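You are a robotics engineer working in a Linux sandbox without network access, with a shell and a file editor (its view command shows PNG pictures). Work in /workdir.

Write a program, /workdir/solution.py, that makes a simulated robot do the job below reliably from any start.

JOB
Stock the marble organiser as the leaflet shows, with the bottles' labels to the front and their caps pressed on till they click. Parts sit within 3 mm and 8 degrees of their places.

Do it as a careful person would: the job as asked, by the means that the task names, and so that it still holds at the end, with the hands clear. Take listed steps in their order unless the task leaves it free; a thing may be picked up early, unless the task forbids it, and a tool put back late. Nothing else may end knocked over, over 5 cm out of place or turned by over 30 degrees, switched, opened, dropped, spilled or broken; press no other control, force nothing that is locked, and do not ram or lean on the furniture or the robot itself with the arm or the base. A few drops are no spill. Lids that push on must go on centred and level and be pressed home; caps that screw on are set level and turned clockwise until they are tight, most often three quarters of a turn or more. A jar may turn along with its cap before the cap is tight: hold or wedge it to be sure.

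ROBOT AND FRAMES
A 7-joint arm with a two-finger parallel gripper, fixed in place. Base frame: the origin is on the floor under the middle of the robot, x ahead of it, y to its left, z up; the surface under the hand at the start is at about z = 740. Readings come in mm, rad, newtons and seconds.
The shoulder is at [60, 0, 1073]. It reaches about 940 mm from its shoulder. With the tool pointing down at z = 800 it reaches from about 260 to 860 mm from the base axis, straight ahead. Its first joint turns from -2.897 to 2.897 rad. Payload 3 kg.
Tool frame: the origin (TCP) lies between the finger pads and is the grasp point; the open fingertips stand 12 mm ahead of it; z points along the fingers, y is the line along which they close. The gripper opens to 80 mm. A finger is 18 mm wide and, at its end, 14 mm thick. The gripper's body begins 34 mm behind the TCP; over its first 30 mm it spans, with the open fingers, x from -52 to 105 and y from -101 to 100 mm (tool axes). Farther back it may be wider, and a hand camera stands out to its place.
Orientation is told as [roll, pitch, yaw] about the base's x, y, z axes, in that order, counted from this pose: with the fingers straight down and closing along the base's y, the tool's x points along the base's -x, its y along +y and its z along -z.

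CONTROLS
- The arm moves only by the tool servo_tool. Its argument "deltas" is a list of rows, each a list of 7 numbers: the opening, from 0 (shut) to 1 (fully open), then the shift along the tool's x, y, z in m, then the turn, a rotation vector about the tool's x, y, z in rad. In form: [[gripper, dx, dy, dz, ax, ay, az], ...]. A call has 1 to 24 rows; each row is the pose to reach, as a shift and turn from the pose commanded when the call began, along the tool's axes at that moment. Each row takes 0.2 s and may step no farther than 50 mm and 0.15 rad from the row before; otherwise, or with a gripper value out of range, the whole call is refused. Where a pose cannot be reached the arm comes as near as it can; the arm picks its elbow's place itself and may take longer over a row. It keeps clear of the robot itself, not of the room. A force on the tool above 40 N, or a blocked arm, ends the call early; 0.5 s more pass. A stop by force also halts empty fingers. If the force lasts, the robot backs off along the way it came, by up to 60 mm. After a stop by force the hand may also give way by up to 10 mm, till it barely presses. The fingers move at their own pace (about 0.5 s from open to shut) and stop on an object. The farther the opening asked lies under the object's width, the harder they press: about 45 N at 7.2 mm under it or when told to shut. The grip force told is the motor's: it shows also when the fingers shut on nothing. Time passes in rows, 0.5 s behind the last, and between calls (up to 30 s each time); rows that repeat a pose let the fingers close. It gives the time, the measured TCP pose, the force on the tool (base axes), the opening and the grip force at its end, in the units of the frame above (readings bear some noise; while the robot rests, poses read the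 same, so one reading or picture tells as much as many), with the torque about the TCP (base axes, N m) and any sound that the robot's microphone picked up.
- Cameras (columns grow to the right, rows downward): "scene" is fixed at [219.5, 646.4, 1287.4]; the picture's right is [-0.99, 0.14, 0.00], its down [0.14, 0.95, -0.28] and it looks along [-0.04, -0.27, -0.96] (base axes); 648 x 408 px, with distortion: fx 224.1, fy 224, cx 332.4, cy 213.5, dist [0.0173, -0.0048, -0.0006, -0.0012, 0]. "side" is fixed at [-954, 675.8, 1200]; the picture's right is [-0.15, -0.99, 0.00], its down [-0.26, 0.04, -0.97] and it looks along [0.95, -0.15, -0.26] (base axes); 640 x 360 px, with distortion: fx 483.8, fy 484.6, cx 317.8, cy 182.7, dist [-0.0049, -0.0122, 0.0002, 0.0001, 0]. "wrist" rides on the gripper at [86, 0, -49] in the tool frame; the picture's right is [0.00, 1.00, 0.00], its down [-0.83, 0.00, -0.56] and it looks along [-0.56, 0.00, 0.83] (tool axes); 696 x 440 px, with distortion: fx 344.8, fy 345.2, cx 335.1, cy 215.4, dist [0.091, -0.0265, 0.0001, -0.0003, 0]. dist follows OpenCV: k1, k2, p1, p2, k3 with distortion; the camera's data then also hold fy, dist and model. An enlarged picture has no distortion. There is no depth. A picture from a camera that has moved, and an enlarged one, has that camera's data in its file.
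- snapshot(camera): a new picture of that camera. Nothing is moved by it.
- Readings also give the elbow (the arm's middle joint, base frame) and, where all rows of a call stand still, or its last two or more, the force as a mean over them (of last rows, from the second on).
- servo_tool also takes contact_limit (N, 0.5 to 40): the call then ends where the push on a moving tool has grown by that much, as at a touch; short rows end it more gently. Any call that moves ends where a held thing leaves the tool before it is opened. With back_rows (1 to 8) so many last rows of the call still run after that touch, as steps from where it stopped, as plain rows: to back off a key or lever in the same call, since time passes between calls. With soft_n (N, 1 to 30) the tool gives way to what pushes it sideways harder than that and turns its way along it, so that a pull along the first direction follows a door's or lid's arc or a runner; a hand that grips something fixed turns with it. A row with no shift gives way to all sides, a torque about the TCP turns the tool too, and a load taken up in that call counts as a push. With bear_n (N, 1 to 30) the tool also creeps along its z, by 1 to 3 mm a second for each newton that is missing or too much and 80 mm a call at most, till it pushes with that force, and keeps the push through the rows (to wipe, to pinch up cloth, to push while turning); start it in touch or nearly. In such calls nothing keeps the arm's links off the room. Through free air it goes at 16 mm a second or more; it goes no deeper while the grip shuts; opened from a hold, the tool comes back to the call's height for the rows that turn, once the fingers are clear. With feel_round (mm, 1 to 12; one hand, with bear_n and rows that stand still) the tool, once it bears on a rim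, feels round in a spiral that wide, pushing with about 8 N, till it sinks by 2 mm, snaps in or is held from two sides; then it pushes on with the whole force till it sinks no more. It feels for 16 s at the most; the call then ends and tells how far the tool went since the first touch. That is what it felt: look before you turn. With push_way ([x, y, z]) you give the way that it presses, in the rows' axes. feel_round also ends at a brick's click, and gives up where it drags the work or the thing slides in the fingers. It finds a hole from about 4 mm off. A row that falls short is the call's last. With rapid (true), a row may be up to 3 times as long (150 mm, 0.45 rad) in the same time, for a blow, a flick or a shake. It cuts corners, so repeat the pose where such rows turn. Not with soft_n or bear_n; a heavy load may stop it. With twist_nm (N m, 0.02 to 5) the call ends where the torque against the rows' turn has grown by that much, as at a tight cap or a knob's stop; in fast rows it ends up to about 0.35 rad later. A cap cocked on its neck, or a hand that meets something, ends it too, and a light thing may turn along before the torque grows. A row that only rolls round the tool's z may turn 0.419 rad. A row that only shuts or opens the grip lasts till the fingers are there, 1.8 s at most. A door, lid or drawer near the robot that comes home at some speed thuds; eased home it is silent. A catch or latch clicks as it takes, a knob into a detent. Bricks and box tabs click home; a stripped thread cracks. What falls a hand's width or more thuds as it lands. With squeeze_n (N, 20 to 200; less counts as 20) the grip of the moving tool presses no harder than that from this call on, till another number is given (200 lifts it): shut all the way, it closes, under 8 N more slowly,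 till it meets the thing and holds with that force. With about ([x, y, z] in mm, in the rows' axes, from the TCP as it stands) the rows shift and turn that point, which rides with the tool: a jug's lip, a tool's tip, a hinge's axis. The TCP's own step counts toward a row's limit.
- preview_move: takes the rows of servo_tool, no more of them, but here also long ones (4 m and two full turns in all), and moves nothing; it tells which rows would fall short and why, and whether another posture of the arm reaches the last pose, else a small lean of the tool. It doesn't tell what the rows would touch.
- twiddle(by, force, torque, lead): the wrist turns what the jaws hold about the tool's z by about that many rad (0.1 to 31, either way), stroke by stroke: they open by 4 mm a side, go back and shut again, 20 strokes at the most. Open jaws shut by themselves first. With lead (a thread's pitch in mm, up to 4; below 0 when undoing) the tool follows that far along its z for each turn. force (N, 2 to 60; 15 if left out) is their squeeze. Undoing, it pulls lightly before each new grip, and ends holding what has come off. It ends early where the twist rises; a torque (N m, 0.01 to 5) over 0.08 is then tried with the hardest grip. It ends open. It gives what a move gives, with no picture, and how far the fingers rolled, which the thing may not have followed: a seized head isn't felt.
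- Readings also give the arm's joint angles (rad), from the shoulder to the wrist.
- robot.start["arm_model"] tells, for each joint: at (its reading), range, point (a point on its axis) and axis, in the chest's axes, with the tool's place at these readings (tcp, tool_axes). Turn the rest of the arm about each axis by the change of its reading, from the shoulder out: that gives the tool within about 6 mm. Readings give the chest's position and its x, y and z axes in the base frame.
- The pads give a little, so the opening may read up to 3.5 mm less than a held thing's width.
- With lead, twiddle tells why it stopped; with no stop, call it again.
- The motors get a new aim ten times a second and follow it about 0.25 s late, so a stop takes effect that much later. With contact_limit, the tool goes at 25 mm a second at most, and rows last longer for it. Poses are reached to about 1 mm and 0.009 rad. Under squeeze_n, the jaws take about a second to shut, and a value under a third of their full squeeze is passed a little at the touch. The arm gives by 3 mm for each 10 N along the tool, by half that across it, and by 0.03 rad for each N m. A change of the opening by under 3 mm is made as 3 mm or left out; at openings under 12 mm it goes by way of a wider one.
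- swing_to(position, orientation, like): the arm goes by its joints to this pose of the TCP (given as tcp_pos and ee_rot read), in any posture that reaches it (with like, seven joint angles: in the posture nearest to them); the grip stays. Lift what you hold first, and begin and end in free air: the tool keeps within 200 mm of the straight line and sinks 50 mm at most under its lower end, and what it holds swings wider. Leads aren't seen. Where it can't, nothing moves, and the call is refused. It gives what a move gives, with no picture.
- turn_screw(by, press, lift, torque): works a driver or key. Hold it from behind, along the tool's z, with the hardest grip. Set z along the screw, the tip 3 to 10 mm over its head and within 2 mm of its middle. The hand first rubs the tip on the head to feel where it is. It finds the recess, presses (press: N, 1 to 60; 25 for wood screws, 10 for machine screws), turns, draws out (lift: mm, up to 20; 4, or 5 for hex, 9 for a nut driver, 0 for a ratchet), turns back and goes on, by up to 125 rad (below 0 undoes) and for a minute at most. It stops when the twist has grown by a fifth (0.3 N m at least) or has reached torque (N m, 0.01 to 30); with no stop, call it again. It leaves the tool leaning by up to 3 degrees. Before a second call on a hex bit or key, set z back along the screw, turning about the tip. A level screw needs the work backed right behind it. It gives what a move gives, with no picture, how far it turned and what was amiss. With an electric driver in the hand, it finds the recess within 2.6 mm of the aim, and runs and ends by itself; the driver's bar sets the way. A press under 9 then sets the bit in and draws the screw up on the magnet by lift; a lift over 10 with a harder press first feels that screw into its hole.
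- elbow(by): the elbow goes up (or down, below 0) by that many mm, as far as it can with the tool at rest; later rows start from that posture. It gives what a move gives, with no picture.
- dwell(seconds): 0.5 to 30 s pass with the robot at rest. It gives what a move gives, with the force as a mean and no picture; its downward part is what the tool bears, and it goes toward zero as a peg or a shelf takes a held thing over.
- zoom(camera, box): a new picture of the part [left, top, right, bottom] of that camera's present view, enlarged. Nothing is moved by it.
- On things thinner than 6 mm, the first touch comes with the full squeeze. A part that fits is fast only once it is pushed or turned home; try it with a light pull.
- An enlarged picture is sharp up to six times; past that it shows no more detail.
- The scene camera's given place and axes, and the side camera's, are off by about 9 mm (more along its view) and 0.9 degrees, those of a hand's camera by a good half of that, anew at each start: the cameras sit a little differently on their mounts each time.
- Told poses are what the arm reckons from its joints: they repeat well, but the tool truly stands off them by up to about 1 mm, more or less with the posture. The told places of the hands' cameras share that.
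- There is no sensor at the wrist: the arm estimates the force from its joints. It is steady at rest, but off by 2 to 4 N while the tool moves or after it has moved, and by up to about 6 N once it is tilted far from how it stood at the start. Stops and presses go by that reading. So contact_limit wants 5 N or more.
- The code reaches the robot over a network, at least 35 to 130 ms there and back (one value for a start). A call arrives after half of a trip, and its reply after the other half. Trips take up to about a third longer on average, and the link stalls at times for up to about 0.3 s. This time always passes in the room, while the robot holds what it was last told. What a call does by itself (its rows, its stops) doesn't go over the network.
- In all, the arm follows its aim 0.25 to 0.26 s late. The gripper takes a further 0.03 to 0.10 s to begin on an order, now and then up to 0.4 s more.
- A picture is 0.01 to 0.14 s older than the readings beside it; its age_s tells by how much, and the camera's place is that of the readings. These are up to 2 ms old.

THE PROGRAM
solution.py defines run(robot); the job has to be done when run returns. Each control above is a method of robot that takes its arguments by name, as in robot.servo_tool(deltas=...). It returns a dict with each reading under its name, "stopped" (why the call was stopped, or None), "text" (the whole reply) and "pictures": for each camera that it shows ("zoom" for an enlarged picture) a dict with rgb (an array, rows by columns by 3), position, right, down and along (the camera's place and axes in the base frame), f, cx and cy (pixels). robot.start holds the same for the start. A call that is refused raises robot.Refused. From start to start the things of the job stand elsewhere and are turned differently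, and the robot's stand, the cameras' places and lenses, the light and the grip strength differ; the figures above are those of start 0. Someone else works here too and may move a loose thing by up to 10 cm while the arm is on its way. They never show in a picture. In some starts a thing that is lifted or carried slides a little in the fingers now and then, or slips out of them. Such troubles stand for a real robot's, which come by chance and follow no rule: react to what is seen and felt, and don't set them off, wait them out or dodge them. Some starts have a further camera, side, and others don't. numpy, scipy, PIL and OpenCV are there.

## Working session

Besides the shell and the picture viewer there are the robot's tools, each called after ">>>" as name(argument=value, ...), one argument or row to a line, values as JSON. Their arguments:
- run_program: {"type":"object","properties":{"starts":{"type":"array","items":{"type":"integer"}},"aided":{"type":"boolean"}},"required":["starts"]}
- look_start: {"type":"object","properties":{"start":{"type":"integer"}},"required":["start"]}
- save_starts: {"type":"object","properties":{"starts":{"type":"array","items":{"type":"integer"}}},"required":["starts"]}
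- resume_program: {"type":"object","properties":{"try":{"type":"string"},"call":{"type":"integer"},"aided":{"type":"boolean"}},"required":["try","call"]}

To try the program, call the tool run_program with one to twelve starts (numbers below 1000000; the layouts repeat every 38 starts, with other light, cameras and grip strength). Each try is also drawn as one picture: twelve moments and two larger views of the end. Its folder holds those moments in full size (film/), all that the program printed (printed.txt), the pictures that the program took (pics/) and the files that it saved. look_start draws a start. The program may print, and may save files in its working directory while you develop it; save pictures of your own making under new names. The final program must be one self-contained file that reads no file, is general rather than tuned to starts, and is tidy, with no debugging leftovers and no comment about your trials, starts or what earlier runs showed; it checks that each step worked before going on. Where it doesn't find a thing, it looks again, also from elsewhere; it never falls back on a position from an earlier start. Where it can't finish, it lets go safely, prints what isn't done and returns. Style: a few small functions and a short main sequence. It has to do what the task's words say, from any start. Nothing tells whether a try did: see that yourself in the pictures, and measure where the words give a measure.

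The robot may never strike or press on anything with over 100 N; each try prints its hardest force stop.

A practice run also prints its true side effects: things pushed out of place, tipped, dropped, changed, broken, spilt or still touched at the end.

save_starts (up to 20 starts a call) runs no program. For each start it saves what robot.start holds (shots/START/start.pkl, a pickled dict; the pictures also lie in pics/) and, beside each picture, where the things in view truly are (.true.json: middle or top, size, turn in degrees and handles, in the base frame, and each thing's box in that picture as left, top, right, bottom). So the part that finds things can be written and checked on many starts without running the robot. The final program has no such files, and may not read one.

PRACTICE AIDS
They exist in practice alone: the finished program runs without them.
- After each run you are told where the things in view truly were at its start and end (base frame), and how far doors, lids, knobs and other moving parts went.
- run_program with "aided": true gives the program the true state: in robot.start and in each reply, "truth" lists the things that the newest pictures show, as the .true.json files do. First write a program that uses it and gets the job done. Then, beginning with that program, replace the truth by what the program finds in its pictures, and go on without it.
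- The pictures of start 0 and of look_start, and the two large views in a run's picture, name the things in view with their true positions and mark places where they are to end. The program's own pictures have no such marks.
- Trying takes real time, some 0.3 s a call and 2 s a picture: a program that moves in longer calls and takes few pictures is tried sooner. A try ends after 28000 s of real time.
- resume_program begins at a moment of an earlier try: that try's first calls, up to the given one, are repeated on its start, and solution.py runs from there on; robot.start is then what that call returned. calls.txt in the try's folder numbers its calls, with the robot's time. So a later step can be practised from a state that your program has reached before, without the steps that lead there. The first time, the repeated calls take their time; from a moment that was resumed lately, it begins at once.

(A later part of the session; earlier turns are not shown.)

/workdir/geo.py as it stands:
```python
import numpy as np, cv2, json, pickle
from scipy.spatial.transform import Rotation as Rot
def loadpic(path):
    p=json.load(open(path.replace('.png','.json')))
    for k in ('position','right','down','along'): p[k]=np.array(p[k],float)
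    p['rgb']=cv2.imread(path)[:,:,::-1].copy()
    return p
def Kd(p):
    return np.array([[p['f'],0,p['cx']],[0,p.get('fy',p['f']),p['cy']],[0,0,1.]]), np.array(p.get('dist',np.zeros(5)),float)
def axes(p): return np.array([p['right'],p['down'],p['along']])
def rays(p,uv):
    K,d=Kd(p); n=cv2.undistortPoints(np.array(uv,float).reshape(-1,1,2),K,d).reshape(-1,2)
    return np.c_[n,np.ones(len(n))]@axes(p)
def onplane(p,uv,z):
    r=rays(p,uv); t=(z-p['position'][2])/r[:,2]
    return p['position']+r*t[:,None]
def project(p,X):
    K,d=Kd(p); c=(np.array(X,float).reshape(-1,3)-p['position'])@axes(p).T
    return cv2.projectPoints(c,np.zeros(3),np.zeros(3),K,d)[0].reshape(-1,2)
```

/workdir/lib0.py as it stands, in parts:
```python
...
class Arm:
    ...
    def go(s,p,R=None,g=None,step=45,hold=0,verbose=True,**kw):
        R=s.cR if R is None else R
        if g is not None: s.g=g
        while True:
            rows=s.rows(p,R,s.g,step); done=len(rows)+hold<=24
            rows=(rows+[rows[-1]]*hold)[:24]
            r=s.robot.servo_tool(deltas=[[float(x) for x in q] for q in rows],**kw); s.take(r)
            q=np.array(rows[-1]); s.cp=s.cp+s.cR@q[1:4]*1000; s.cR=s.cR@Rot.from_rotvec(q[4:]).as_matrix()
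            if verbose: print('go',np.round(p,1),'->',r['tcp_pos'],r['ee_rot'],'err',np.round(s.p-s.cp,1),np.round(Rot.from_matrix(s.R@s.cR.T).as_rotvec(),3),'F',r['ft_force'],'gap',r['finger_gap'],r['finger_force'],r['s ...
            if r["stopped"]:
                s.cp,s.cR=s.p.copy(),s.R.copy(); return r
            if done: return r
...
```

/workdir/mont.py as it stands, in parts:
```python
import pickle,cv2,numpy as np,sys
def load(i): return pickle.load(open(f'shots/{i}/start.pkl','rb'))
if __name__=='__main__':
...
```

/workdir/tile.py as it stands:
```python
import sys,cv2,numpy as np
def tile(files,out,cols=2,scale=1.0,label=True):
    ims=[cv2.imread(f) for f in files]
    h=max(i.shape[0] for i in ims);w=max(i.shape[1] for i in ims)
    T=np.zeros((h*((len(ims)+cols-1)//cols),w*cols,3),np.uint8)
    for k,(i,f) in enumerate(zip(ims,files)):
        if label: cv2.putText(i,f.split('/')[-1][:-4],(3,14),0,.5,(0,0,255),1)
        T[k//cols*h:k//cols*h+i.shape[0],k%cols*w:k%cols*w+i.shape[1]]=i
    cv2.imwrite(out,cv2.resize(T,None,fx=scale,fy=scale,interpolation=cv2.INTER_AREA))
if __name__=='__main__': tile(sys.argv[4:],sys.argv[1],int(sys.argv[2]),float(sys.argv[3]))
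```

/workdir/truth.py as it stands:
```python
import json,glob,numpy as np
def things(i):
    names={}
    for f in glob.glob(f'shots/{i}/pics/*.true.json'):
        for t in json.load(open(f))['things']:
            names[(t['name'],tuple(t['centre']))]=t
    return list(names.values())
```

```bash
cd /workdir; cat > org2.py <<'E'
from geo import *
from truth import things
import time
ROUND=[(-140,72,30.4),(-92,72,30.4),(-44,72,30.4),(4,72,30.4),(62,66,56.4),(132,66,56.4),(54,-56,52.4),(130,-60,44.4)]
RECT=[(-76,16,152.4,22.4),(-76,-26,152.4,16.4),(-122,-70,54.4,20.4),(-38,-70,66.4,20.4),(98,4,66.4,5.4)]
def template(a,s):
    x,y=np.meshgrid(np.arange(-220,221,s),np.arange(-220,221,s),indexing='ij')
    u=x*np.cos(a)+y*np.sin(a); v=-x*np.sin(a)+y*np.cos(a)
    T=((abs(u)<172)&(abs(v)<106)).astype(np.float32); W=(abs(u)<184)&(abs(v)<118)
    for a,b,d in ROUND: T[np.hypot(u-a,v-b)<d/2]=0
    for a,b,l,w in RECT: T[(abs(u-a)<l/2)&(abs(v-b)<w/2)]=0
    return (T-T[W].mean())*W,W.astype(np.float32)
def ortho(p,X):
    uv=project(p,X.reshape(-1,3)).reshape(X.shape[:2]+(2,)).astype(np.float32)
    uv[(X-p['position'])@p['along']<50]=-9
    return cv2.remap(p['rgb'],uv[...,0],uv[...,1],cv2.INTER_LINEAR)
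def find(p):
    s=4
    x,y=np.meshgrid(np.arange(-300,1100,s),np.arange(-1000,1000,s),indexing='ij')
    g=ortho(p,np.dstack([x,y,0*x+756.])).astype(np.float32).mean(2)
    best=[]
    for a in np.radians(np.arange(-180,180,3)):
        T,W=template(a,s); n=W.sum()
        f=lambda i,k:cv2.filter2D(i,-1,k)
        S=f(g,T)/np.sqrt((T*T).sum()*(np.maximum(f(g*g,W)-f(g,W)**2/n,0)+n*25))
        k=S.argmax(); best.append((S.flat[k],x.flat[k],y.flat[k],a))
    return max(best)
if __name__=='__main__':
  out={};ims=[]
  for i in range(38):
    p=pickle.load(open(f'shots/{i}/start.pkl','rb'))['pictures']['scene']
    t=time.time(); sc,x,y,a=find(p); out[i]=(x,y,a)
    U=np.array([np.cos(a),np.sin(a),0]);V=np.array([-U[1],U[0],0]);O=np.array([x,y,740.])
    uv=np.array([[(t['centre']-O)@U,(t['centre']-O)@V] for t in things(i)])
    print(i,round(sc,2),x,y,round(np.degrees(a)),'base at',round((np.array([60,0,0])-O)@U),round((np.array([60,0,0])-O)@V),uv.min(0).round(),uv.max(0).round(),round(time.time()-t,1))
    u,v=np.meshgrid(np.arange(-900,900,5),np.arange(700,-400,-5))
    im=ortho(p,O+u[...,None]*U+v[...,None]*V)[:,:,::-1].copy(); cv2.putText(im,str(i),(0,20),0,.7,(0,0,255),2); ims.append(im)
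  pickle.dump(out,open('org2.pkl','wb'))
  ims+=[ims[0]*0]*2
  cv2.imwrite('v/a.png',np.vstack([np.hstack(ims[k:k+5]) for k in range(0,40,5)]))
E
python3 org2.py
```

```text
0 0.76 348 400 -45 base at 79 -486 [-484. -166.] [481. 243.] 2.9
1 0.82 440 380 -45 base at 0 -537 [-444. -182.] [521. 219.] 2.8
2 0.88 496 -52 -90 base at -52 -436 [-440. -175.] [473. 220.] 2.8
3 0.8 520 276 -45 base at -130 -520 [-477. -168.] [504. 212.] 2.8
4 0.83 408 420 -45 base at 51 -543 [-441. -170.] [433. 247.] 2.8
5 0.89 436 384 -45 base at 6 -537 [-454. -164.] [438. 223.] 2.7
6 0.87 368 448 -45 base at 99 -535 [-417.  -68.] [542. 192.] 2.4
7 0.86 320 -336 -135 base at -54 -421 [-455. -157.] [518. 315.] 2.5
8 0.78 436 444 -45 base at 48 -580 [-393. -144.] [482. 194.] 2.6
9 0.91 256 -404 -135 base at -147 -424 [-462. -165.] [486. 283.] 2.5
10 0.83 484 -104 -90 base at -104 -424 [-443. -158.] [488. 296.] 2.5
11 0.76 436 292 -90 base at 292 -376 [-478. -163.] [417. 288.] 2.5
12 0.81 468 344 -45 base at -45 -532 [-498. -170.] [437. 165.] 2.5
13 0.83 496 288 -45 base at -105 -512 [-538. -115.] [429. 228.] 2.4
14 0.84 284 -428 -135 base at -144 -461 [-491. -184.] [503. 326.] 2.4
15 0.82 576 8 -90 base at 8 -516 [-422. -160.] [494. 279.] 2.3
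16 0.84 452 308 -45 base at -59 -495 [-462. -178.] [426. 177.] 2.4
17 0.85 444 372 -45 base at -8 -535 [-474. -125.] [499. 304.] 2.6
18 0.8 368 380 -45 base at 51 -486 [-448. -168.] [492. 316.] 2.7
19 0.87 460 -4 -90 base at -4 -400 [-393. -149.] [519. 278.] 2.8
20 0.89 508 296 -45 base at -107 -526 [-459. -168.] [499. 197.] 2.8
21 0.87 356 384 -45 base at 62 -481 [-449. -147.] [538. 285.] 2.4
22 0.82 460 296 -45 base at -74 -492 [-498. -174.] [472. 237.] 2.3
23 0.9 416 480 -45 base at 88 -591 [-443. -190.] [421. 256.] 2.9
24 0.86 456 -20 -90 base at -20 -396 [-419. -143.] [466. 399.] 2.8
25 0.87 404 464 -45 base at 85 -571 [-438. -150.] [527. 165.] 2.7
26 0.8 372 440 -45 base at 91 -532 [-468. -150.] [521. 323.] 2.6
27 0.85 424 196 -90 base at 196 -364 [-519. -165.] [472. 253.] 2.8
28 0.85 260 -416 -135 base at -153 -436 [-438. -169.] [415. 212.] 2.9
29 0.88 484 420 -45 base at -3 -597 [-502. -165.] [496. 186.] 2.7
30 0.86 448 448 -45 base at 42 -591 [-416. -140.] [512. 226.] 2.9
31 0.86 392 340 -45 base at 6 -475 [-486. -119.] [481. 271.] 2.7
32 0.79 472 68 -93 base at 89 -408 [-485. -182.] [488. 299.] 2.7
33 0.87 444 304 -45 base at -57 -486 [-468. -164.] [496. 164.] 2.8
34 0.82 532 -16 -90 base at -16 -472 [-533. -177.] [535. 284.] 2.7
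35 0.85 632 8 -90 base at 8 -572 [-443. -172.] [502. 205.] 2.9
36 0.86 448 312 -45 base at -54 -495 [-416. -145.] [455. 281.] 2.9
37 0.85 468 260 -45 base at -105 -472 [-464. -136.] [521. 264.] 2.9
```

View /workdir/v/a.png

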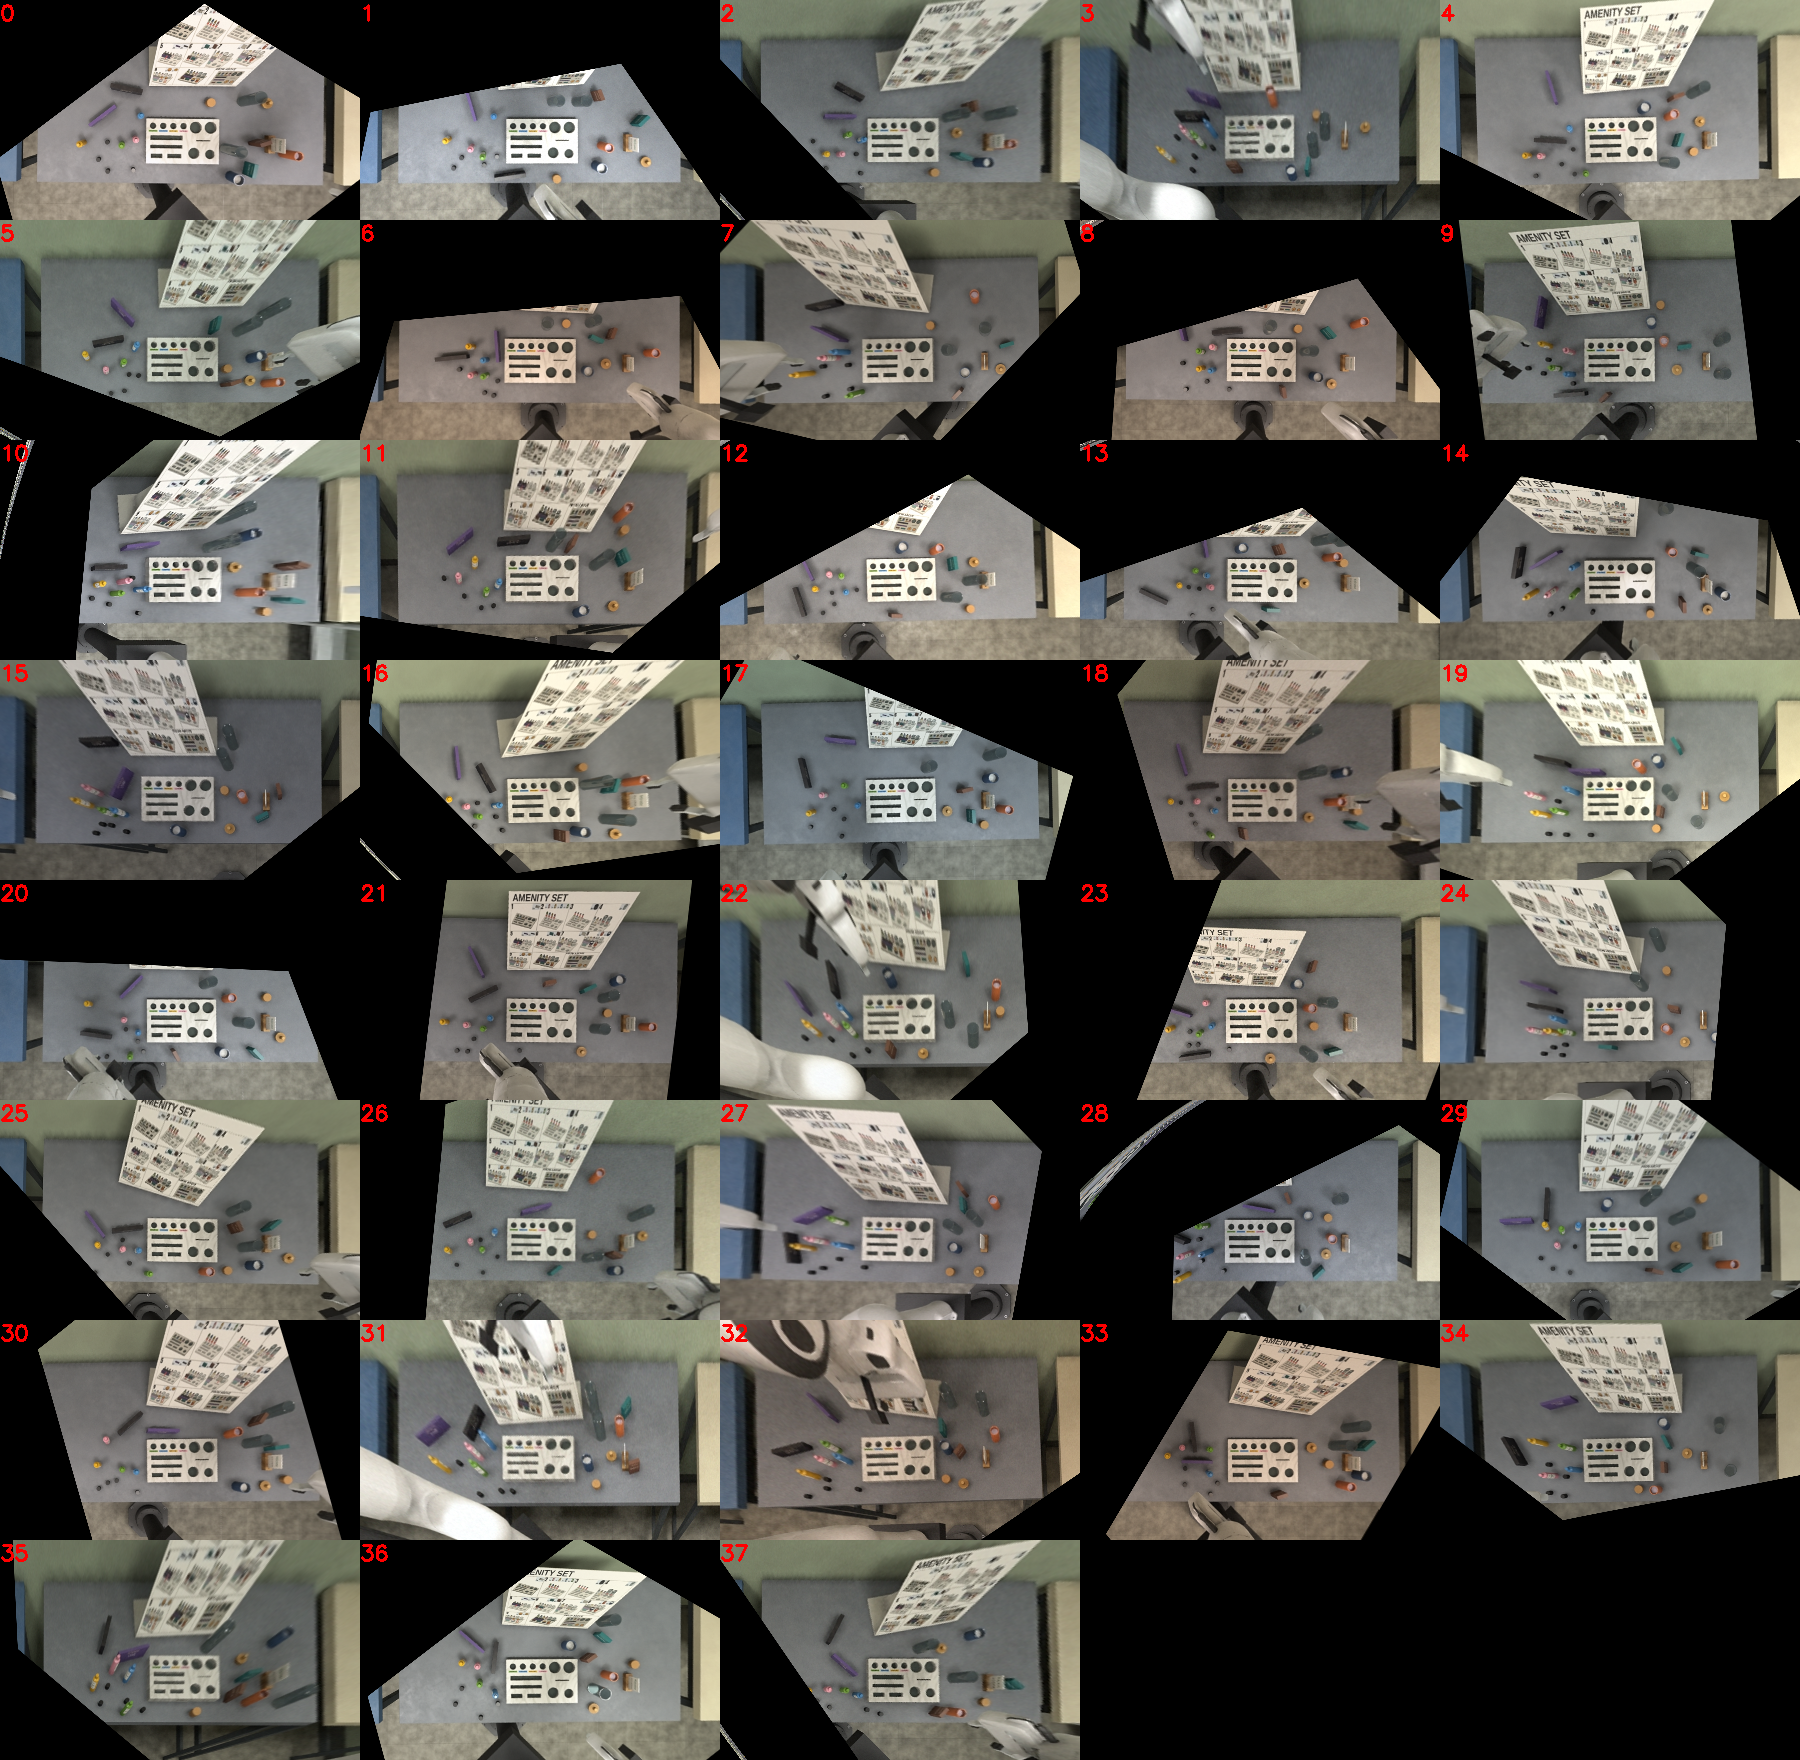

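```bash
mkdir -p /workdir/src; cd /workdir/src; cat > a_head.py <<'E'
"""Stocks the marble organiser: finds each part with the wrist camera, sets it in its recess, checks it.

Lengths are in mm and angles in rad. Poses are 4 x 4 matrices in the base frame. The organiser's frame
lies on the table under its middle, with x to the right and y to the back as seen from its front.
"""
from dataclasses import dataclass

import cv2
import numpy as np
from scipy.optimize import least_squares
from scipy.spatial.transform import Rotation

E
cat > c_geom.py <<'E'

# ---------------------------------------------------------------- poses

DOWN = np.diag([-1.0, 1, -1, 1])
inv = np.linalg.inv


def shift(x=0.0, y=0.0, z=0.0):
    pose = np.eye(4)
    pose[:3, 3] = x, y, z
    return pose


def turn(x=0.0, y=0.0, z=0.0):
    pose = np.eye(4)
    pose[:3, :3] = cv2.Rodrigues(np.array([x, y, z], float))[0]
    return pose


def nudge(step):
    """Pose from three shifts and a rotation vector."""
    return shift(*step[:3]) @ turn(*step[3:])


def standing(x, y, z, yaw=0.0):
    return shift(x, y, z) @ turn(z=yaw)


def apply(pose, points):
    return np.asarray(points, float) @ pose[:3, :3].T + pose[:3, 3]


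def rotvec(pose):
    return Rotation.from_matrix(pose[:3, :3]).as_rotvec()


def yaw_of(pose):
    return np.arctan2(pose[1, 0] - pose[0, 1], pose[0, 0] + pose[1, 1])


def wrap(angle, middle=0.0):
    return (angle - middle + np.pi) % (2 * np.pi) - np.pi + middle


def unit(vectors):
    return vectors / (np.linalg.norm(vectors, axis=-1, keepdims=True) + 1e-9)


def apart(a, b):
    """Level distance between two poses."""
    return np.linalg.norm(a[:2, 3] - b[:2, 3])

E
cat > ../col1.py <<'E'
# collection prototype
SHOULDER=np.array([60,0,1073.])
def polar(T):
    x,y=T[:2,3]-SHOULDER[:2]; az=np.arctan2(y,x); yaw=yaw_of(T@DOWN)
    return np.array([az,np.hypot(x,y),T[2,3],wrap(yaw-az,np.pi/4),*rotvec(turn(z=-yaw)@T@DOWN)[:2]])
def from_polar(az,r,z,spin,lx,ly):
    return standing(SHOULDER[0]+r*np.cos(az),r*np.sin(az),z,az+spin)@turn(lx,ly)@DOWN
class Arm:
    def __init__(s,robot):
        s.robot=robot; s.read(robot.start); s.aim=s.pose.copy()
    def read(s,r):
        s.r=r; s.pose=shift(*r['tcp_pos']); s.pose[:3,:3]=Rotation.from_euler('xyz',r['ee_rot']).as_matrix(); s.pose=s.pose@DOWN
    def go(s,T):
        a,b=polar(s.aim),polar(T); d=abs(b-a)
        n=int(np.ceil(max(1,np.linalg.norm([d[0]*max(a[1],b[1]),d[1],d[2]])/45,(abs((b-a)[0]+(b-a)[3])+np.hypot(d[4],d[5]))/.14)))
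        path=[from_polar(*(a+(b-a)*k/n)) for k in range(1,n+1)]
        for i in range(0,n,24):
            st=[inv(s.aim)@p for p in path[i:i+24]]
            r=s.robot.servo_tool(deltas=[[1.0,*map(float,q[:3,3]/1000),*map(float,rotvec(q))] for q in st]); s.read(r); s.aim=s.aim@st[-1]
            e=inv(s.aim)@s.pose
            if r['stopped'] or np.linalg.norm(e[:3,3])>2.5: print('OFF',np.round(b,2),e[:3,3].round(1),r['text']); s.aim=s.pose.copy()
        print(np.round(b,2),r['joint angles'])
CAM=np.array([86,0,-49.]); ALONG=np.array([-.5639,0,.8258])
def viewpoint(X,dist,spin,pitch):
    az=np.arctan2(X[1],X[0]-60); T=turn(z=az+spin)@turn(y=pitch)@DOWN
    T[:3,3]=X-T[:3,:3]@(ALONG*dist+CAM); return T
def project(p,X):
    c=(np.array(X,float).reshape(-1,3)-p['position'])@np.array([p['right'],p['down'],p['along']]).T
    K=np.array([[p['f'],0,p['cx']],[0,p.get('fy',p['f']),p['cy']],[0,0,1.]])
    return cv2.projectPoints(c,np.zeros(3),np.zeros(3),K,np.array(p.get('dist',np.zeros(5)),float))[0].reshape(-1,2)
import pickle
def run(robot):
    sc,x,y,a=find(robot.start['pictures']['scene']); O=standing(x,y,740,a)
    arm=Arm(robot); log=[]
    def snap(): log.append(robot.snapshot(camera='wrist')['pictures']['wrist'])
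    C=apply(O,[0,0,16])
    for spin,pitch in [(-1.5,.3),(0,0.1),(1.57,.2),(3.14,0.0),(3.14,.59)]:
        arm.go(viewpoint(C,310,spin,pitch)); snap()
    for u,v in [(-380,-70),(-380,200),(0,180),(380,200),(380,-70),(0,-60)]:
        X=apply(O,[u,v,0]); r=np.hypot(X[0]-60,X[1])
        arm.go(viewpoint(X,420,np.pi,.59+max(0,r-720)/420)); snap()
    for u,v in [(-350,0),(-350,150),(350,150),(350,0)]:
        X=apply(O,[u,v,0]); r=np.hypot(X[0]-60,X[1])
        arm.go(viewpoint(X,380,0,np.clip((620-r)/400,0,.6))); snap()
    pickle.dump((O,log),open('log.pkl','wb'))
E
cd ..; (cat src/a_head.py src/c_geom.py col1.py; sed -n '/^ROUND/,/return max(best)/p' org2.py) > solution.py
```

```text
(no output)
```

>>> run_program(
  starts=[11,30],
)

```text
start 11: the program ran to its end; ended at 45 s after 31 calls; force stops 0; side effects: none; picture: runs/011_start11/film.png
truly, at the start (base frame, mm): small shampoo bottle middle [361.0, 569.0, 774.0], turned -50.0 degrees; small conditioner bottle middle [398.0, 512.0, 774.0], turned -137.0 degrees; small bath gel bottle middle [497.0, 622.0, 774.0], turned -85.0 degrees; small lotion bottle middle [425.0, 698.0, 774.0], turned -33.0 degrees; dental kit carton middle [608.0, 439.0, 757.0], turned 95.0 degrees; comb carton middle [603.0, 692.0, 760.0], turned -52.0 degrees; shower cap carton middle [584.0, 171.0, 766.0], turned 158.0 degrees; sewing kit carton middle [524.0, -71.0, 762.0], turned 24.0 degrees; smoked glass middle [501.0, 40.0, 779.0], turned 108.0 degrees; smoked glass middle [590.0, 251.0, 779.0], turned 158.0 degrees; cotton pad jar middle [273.0, 118.0, 762.0], turned 41.0 degrees; bamboo lid middle [302.0, -48.0, 752.0], turned 67.0 degrees; bath salts jar middle [724.0, -63.0, 767.0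], turned -161.0 degrees; cork stopper middle [656.0, -85.0, 750.0], turned -173.0 degrees; welcome card middle [420.0, -125.0, 772.0], turned 0.0 degrees; black bottle cap middle [438.0, 770.0, 748.0], turned -117.0 degrees
truly, at the end (base frame, mm): small shampoo bottle middle [361.0, 569.0, 774.0], turned -50.0 degrees; small conditioner bottle middle [398.0, 512.0, 774.0], turned -137.0 degrees; small bath gel bottle middle [497.0, 622.0, 774.0], turned -85.0 degrees; small lotion bottle middle [425.0, 698.0, 774.0], turned -33.0 degrees; dental kit carton middle [608.0, 439.0, 757.0], turned 95.0 degrees; comb carton middle [603.0, 692.0, 760.0], turned -52.0 degrees; shower cap carton middle [584.0, 171.0, 766.0], turned 158.0 degrees; sewing kit carton middle [524.0, -71.0, 762.0], turned 24.0 degrees; smoked glass middle [501.0, 40.0, 779.0], turned 108.0 degrees; smoked glass middle [590.0, 251.0, 779.0], turned 158.0 degrees; cotton pad jar middle [273.0, 118.0, 762.0], turned 41.0 degrees; bamboo lid middle [302.0, -48.0, 752.0], turned 67.0 degrees; bath salts jar middle [724.0, -63.0, 767.0], turned -161.0 degrees; cork stopper middle [656.0, -85.0, 750.0], turned -173.0 degrees; welcome card middle [420.0, -125.0, 772.0], turned 0.0 degrees; black bottle cap middle [438.0, 770.0, 748.0], turned -117.0 degrees
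98e+02  9.8000e+02 -1.5500e+00 -0.0000e+00  3.0000e-01] [0.389, -0.068, 0.237, 2.402, 0.408, 0.883, 1.197]
[6.6000e-01 4.0837e+02 9.7083e+02 0.0000e+00 0.0000e+00 1.0000e-01] [0.452, -0.223, 0.208, 2.576, 0.065, 0.887, -0.052]
[ 5.6000e-01  4.7824e+02  9.7652e+02  1.6700e+00 -0.0000e+00  2.0000e-01] [0.48, -0.073, 0.134, 2.426, -0.267, 0.799, -1.435]
[6.6000e-01 5.6488e+02 9.6300e+02 3.1400e+00 0.0000e+00 0.0000e+00] [0.469, 0.185, 0.195, 2.133, -0.052, 0.829, -3.103]
[ 6.6000e-01  4.3470e+02  9.7741e+02  3.1400e+00 -0.0000e+00  5.9000e-01] [0.661, -0.279, 0.066, 2.92, 0.255, -0.089, -3.328]
[1.14000e+00 6.83560e+02 1.06932e+03 3.14000e+00 0.00000e+00 6.30000e-01] [0.815, 0.209, 0.325, 2.061, -0.204, 0.258, -2.988]
[8.60000e-01 7.20860e+02 1.03067e+03 3.14000e+00 0.00000e+00 9.80000e-01] [1.031, 0.424, -0.262, 2.061, -0.365, -0.339, -2.747]
[ 4.8000e-01  5.8765e+02  1.0714e+03  3.1400e+00 -0.0000e+00  5.9000e-01] [0.192, -0.072, 0.295, 2.382, 0.077, 0.237, -3.199]
[-1.5000e-01  5.4232e+02  1.0714e+03  3.1400e+00  0.0000e+00  5.9000e-01] [-0.11, -0.197, -0.045, 2.529, -0.021, 0.22, -3.128]
OFF [-2.8000e-01  2.7804e+02  1.0714e+03  3.1400e+00 -0.0000e+00  5.9000e-01] [33.8 -6.2 23.5] time_s: 28.8
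tcp_pos: [368.5, -82.3, 1070.7]
ee_rot: [0.0, 0.59, 2.878]
ft_force: [3.2, 1.4, 0.7]
torque: [0.16, 0.25, -0.11]
finger_gap: 80.1
finger_force: 0.0
joint angles: [0.536, -1.531, -0.836, 3.033, -1.246, 1.169, -2.344]
elbow: [-178.0, -213.0, 1141.1]
out of reach, approached as far as the arm can: row 6 (row 6: the arm would meet the robot's body; short by 4.0 mm and 0.0 rad)
joints allow a turn about the tool's z of: [4.363, -0.349]
chest position: [0.1, -0.2, 1072.9]
chest axes: [[1.0, 0.0, -0.0001], [0.0, 1.0, 0.0002], [0.0001, -0.0002, 1.0]]
[-2.8000e-01  2.7804e+02  1.0714e+03  3.1400e+00 -0.0000e+00  5.9000e-01] [0.536, -1.531, -0.836, 3.033, -1.246, 1.169, -2.344]
[7.5000e-01 3.8989e+02 1.0714e+03 3.1400e+00 0.0000e+00 5.9000e-01] [1.534, -1.049, -0.855, 2.861, -1.196, 0.782, -2.342]
[   1.04  615.72 1004.8     0.      0.      0.  ] [1.785, 0.37, -0.817, 1.885, 0.316, 1.019, -0.208]
[8.8000e-01 7.0168e+02 1.0048e+03 0.0000e+00 0.0000e+00 0.0000e+00] [1.454, 0.668, -0.757, 1.463, 0.476, 1.204, -0.257]
[-1.10000e-01  4.63800e+02  1.02688e+03  0.00000e+00 -0.00000e+00
  2.30000e-01] [1.709, 0.258, -1.874, 2.225, 0.244, 1.239, -0.201]
[-1.50000e-01  4.23770e+02  1.03103e+03  0.00000e+00 -0.00000e+00
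  6.00000e-01] [1.67, -0.218, -1.763, 2.075, -0.147, 1.627, 0.159]

start 30: the program ran to its end; ended at 44 s after 30 calls; force stops 0; side effects: none; picture: runs/011_start30/film.png
truly, at the start (base frame, mm): small shampoo bottle middle [208.0, 627.0, 774.0], turned 3.0 degrees; small conditioner bottle middle [246.0, 573.0, 774.0], turned -100.0 degrees; small bath gel bottle middle [140.0, 728.0, 774.0], turned -45.0 degrees; small lotion bottle middle [256.0, 780.0, 774.0], turned 41.0 degrees; dental kit carton middle [396.0, 757.0, 757.0], turned 176.0 degrees; comb carton middle [480.0, 617.0, 760.0], turned 133.0 degrees; shower cap carton middle [835.0, 327.0, 766.0], turned -171.0 degrees; sewing kit carton middle [805.0, 167.0, 762.0], turned -38.0 degrees; smoked glass middle [742.0, 268.0, 779.0], turned -11.0 degrees; smoked glass middle [913.0, 302.0, 779.0], turned 27.0 degrees; cotton pad jar middle [551.0, 154.0, 762.0], turned 0.0 degrees; bamboo lid middle [646.0, 61.0, 752.0], turned 61.0 degrees; bath salts jar middle [707.0, 368.0, 767.0], turned 59.0 degrees; cork stopper middle [737.0, 13.0, 750.0], turned -64.0 degrees; welcome card middle [739.0, 138.0, 772.0], turned 45.0 degrees; black bottle cap middle [55.0, 643.0, 748.0], turned -74.0 degrees
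truly, at the end (base frame, mm): small shampoo bottle middle [208.0, 627.0, 774.0], turned 3.0 degrees; small conditioner bottle middle [246.0, 573.0, 774.0], turned -100.0 degrees; small bath gel bottle middle [140.0, 728.0, 774.0], turned -45.0 degrees; small lotion bottle middle [256.0, 780.0, 774.0], turned 41.0 degrees; dental kit carton middle [396.0, 757.0, 757.0], turned 176.0 degrees; comb carton middle [480.0, 617.0, 760.0], turned 133.0 degrees; shower cap carton middle [835.0, 327.0, 766.0], turned -171.0 degrees; sewing kit carton middle [805.0, 167.0, 762.0], turned -38.0 degrees; smoked glass middle [742.0, 268.0, 779.0], turned -11.0 degrees; smoked glass middle [913.0, 302.0, 779.0], turned 27.0 degrees; cotton pad jar middle [551.0, 154.0, 762.0], turned 0.0 degrees; bamboo lid middle [646.0, 61.0, 752.0], turned 61.0 degrees; bath salts jar middle [707.0, 368.0, 767.0], turned 59.0 degrees; cork stopper middle [737.0, 13.0, 750.0], turned -64.0 degrees; welcome card middle [739.0, 138.0, 772.0], turned 45.0 degrees; black bottle cap middle [55.0, 643.0, 748.0], turned -74.0 degrees
[ 9.0000e-01  5.9146e+02  9.8000e+02 -1.5400e+00 -0.0000e+00  3.0000e-01] [0.695, 0.251, 0.138, 1.99, 0.319, 0.958, 1.283]
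[ 8.6000e-01  5.2496e+02  9.7083e+02  0.0000e+00 -0.0000e+00  1.0000e-01] [0.628, 0.11, 0.232, 2.187, -0.028, 0.948, 0.019]
[ 7.8000e-01  5.9440e+02  9.7652e+02  1.6500e+00 -0.0000e+00  2.0000e-01] [0.527, 0.257, 0.314, 2.004, -0.351, 0.922, -1.386]
[8.6000e-01 6.8147e+02 9.6300e+02 3.1400e+00 0.0000e+00 0.0000e+00] [0.412, 0.576, 0.538, 1.621, -0.328, 1.04, -2.951]
[8.6000e-01 5.5129e+02 9.7741e+02 3.1400e+00 0.0000e+00 5.9000e-01] [0.229, 0.045, 0.564, 2.552, -0.356, -0.045, -2.854]
[1.4700e+00 6.3048e+02 1.0714e+03 3.1400e+00 0.0000e+00 5.9000e-01] [0.49, 0.091, 0.969, 2.231, -0.213, 0.279, -2.986]
[1.28000e+00 7.24550e+02 1.02596e+03 3.14000e+00 0.00000e+00 1.01000e+00] [0.845, 0.485, 0.375, 1.689, -2.363, 0.01, -0.974]
[ 8.40000e-01  6.91090e+02  1.06382e+03  3.14000e+00 -0.00000e+00
  7.10000e-01] [0.175, 0.291, 0.639, 2.053, -0.627, 0.169, -2.672]
[3.8000e-01 7.1346e+02 1.0399e+03 3.1400e+00 0.0000e+00 9.2000e-01] [0.567, 0.401, -0.372, 1.963, -1.016, -0.257, -2.124]
[ 2.1000e-01  5.8056e+02  1.0714e+03  3.1400e+00 -0.0000e+00  5.9000e-01] [-0.569, -0.12, 0.801, 2.403, 0.278, 0.237, -3.348]
[8.7000e-01 4.9247e+02 1.0714e+03 3.1400e+00 0.0000e+00 5.9000e-01] [0.543, -0.372, 0.377, 2.669, 0.393, 0.241, -3.426]
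[   1.37  581.26 1004.8     0.      0.      0.  ] [-0.618, -0.469, 1.881, 2.007, 0.525, 1.044, -0.358]
[   1.27  710.34 1004.8     0.      0.      0.  ] [-1.178, -0.826, 2.138, 1.395, 0.696, 1.299, -0.354]
[3.9000e-01 6.7415e+02 1.0048e+03 0.0000e+00 0.0000e+00 0.0000e+00] [-1.873, -0.829, 1.951, 1.58, 0.801, 1.29, -0.438]
[3.1000e-01 5.3809e+02 1.0048e+03 0.0000e+00 0.0000e+00 0.0000e+00] [-1.41, -0.627, 1.585, 2.149, 0.721, 1.105, -0.506]
```

```bash
cd /workdir; ls runs; python3 tile.py v/a.png 4 0.68 runs/011*30/pics/0[0-9][0-9]_wrist.png; cat runs/011*11/printed.txt
```

```text
003_start5
004_start5
005_start5
006_start5
007_start5
008_start5
009_start5
010_start5
011_start11
011_start30
[ 7.1000e-01  4.7498e+02  9.8000e+02 -1.5500e+00 -0.0000e+00  3.0000e-01] [0.389, -0.068, 0.237, 2.402, 0.408, 0.883, 1.197]
[6.6000e-01 4.0837e+02 9.7083e+02 0.0000e+00 0.0000e+00 1.0000e-01] [0.452, -0.223, 0.208, 2.576, 0.065, 0.887, -0.052]
[ 5.6000e-01  4.7824e+02  9.7652e+02  1.6700e+00 -0.0000e+00  2.0000e-01] [0.48, -0.073, 0.134, 2.426, -0.267, 0.799, -1.435]
[6.6000e-01 5.6488e+02 9.6300e+02 3.1400e+00 0.0000e+00 0.0000e+00] [0.469, 0.185, 0.195, 2.133, -0.052, 0.829, -3.103]
[ 6.6000e-01  4.3470e+02  9.7741e+02  3.1400e+00 -0.0000e+00  5.9000e-01] [0.661, -0.279, 0.066, 2.92, 0.255, -0.089, -3.328]
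[1.14000e+00 6.83560e+02 1.06932e+03 3.14000e+00 0.00000e+00 6.30000e-01] [0.815, 0.209, 0.325, 2.061, -0.204, 0.258, -2.988]
[8.60000e-01 7.20860e+02 1.03067e+03 3.14000e+00 0.00000e+00 9.80000e-01] [1.031, 0.424, -0.262, 2.061, -0.365, -0.339, -2.747]
[ 4.8000e-01  5.8765e+02  1.0714e+03  3.1400e+00 -0.0000e+00  5.9000e-01] [0.192, -0.072, 0.295, 2.382, 0.077, 0.237, -3.199]
[-1.5000e-01  5.4232e+02  1.0714e+03  3.1400e+00  0.0000e+00  5.9000e-01] [-0.11, -0.197, -0.045, 2.529, -0.021, 0.22, -3.128]
OFF [-2.8000e-01  2.7804e+02  1.0714e+03  3.1400e+00 -0.0000e+00  5.9000e-01] [33.8 -6.2 23.5] time_s: 28.8
tcp_pos: [368.5, -82.3, 1070.7]
ee_rot: [0.0, 0.59, 2.878]
ft_force: [3.2, 1.4, 0.7]
torque: [0.16, 0.25, -0.11]
finger_gap: 80.1
finger_force: 0.0
joint angles: [0.536, -1.531, -0.836, 3.033, -1.246, 1.169, -2.344]
elbow: [-178.0, -213.0, 1141.1]
out of reach, approached as far as the arm can: row 6 (row 6: the arm would meet the robot's body; short by 4.0 mm and 0.0 rad)
joints allow a turn about the tool's z of: [4.363, -0.349]
chest position: [0.1, -0.2, 1072.9]
chest axes: [[1.0, 0.0, -0.0001], [0.0, 1.0, 0.0002], [0.0001, -0.0002, 1.0]]
[-2.8000e-01  2.7804e+02  1.0714e+03  3.1400e+00 -0.0000e+00  5.9000e-01] [0.536, -1.531, -0.836, 3.033, -1.246, 1.169, -2.344]
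[7.5000e-01 3.8989e+02 1.0714e+03 3.1400e+00 0.0000e+00 5.9000e-01] [1.534, -1.049, -0.855, 2.861, -1.196, 0.782, -2.342]
[   1.04  615.72 1004.8     0.      0.      0.  ] [1.785, 0.37, -0.817, 1.885, 0.316, 1.019, -0.208]
[8.8000e-01 7.0168e+02 1.0048e+03 0.0000e+00 0.0000e+00 0.0000e+00] [1.454, 0.668, -0.757, 1.463, 0.476, 1.204, -0.257]
[-1.10000e-01  4.63800e+02  1.02688e+03  0.00000e+00 -0.00000e+00
  2.30000e-01] [1.709, 0.258, -1.874, 2.225, 0.244, 1.239, -0.201]
[-1.50000e-01  4.23770e+02  1.03103e+03  0.00000e+00 -0.00000e+00
  6.00000e-01] [1.67, -0.218, -1.763, 2.075, -0.147, 1.627, 0.159]
```

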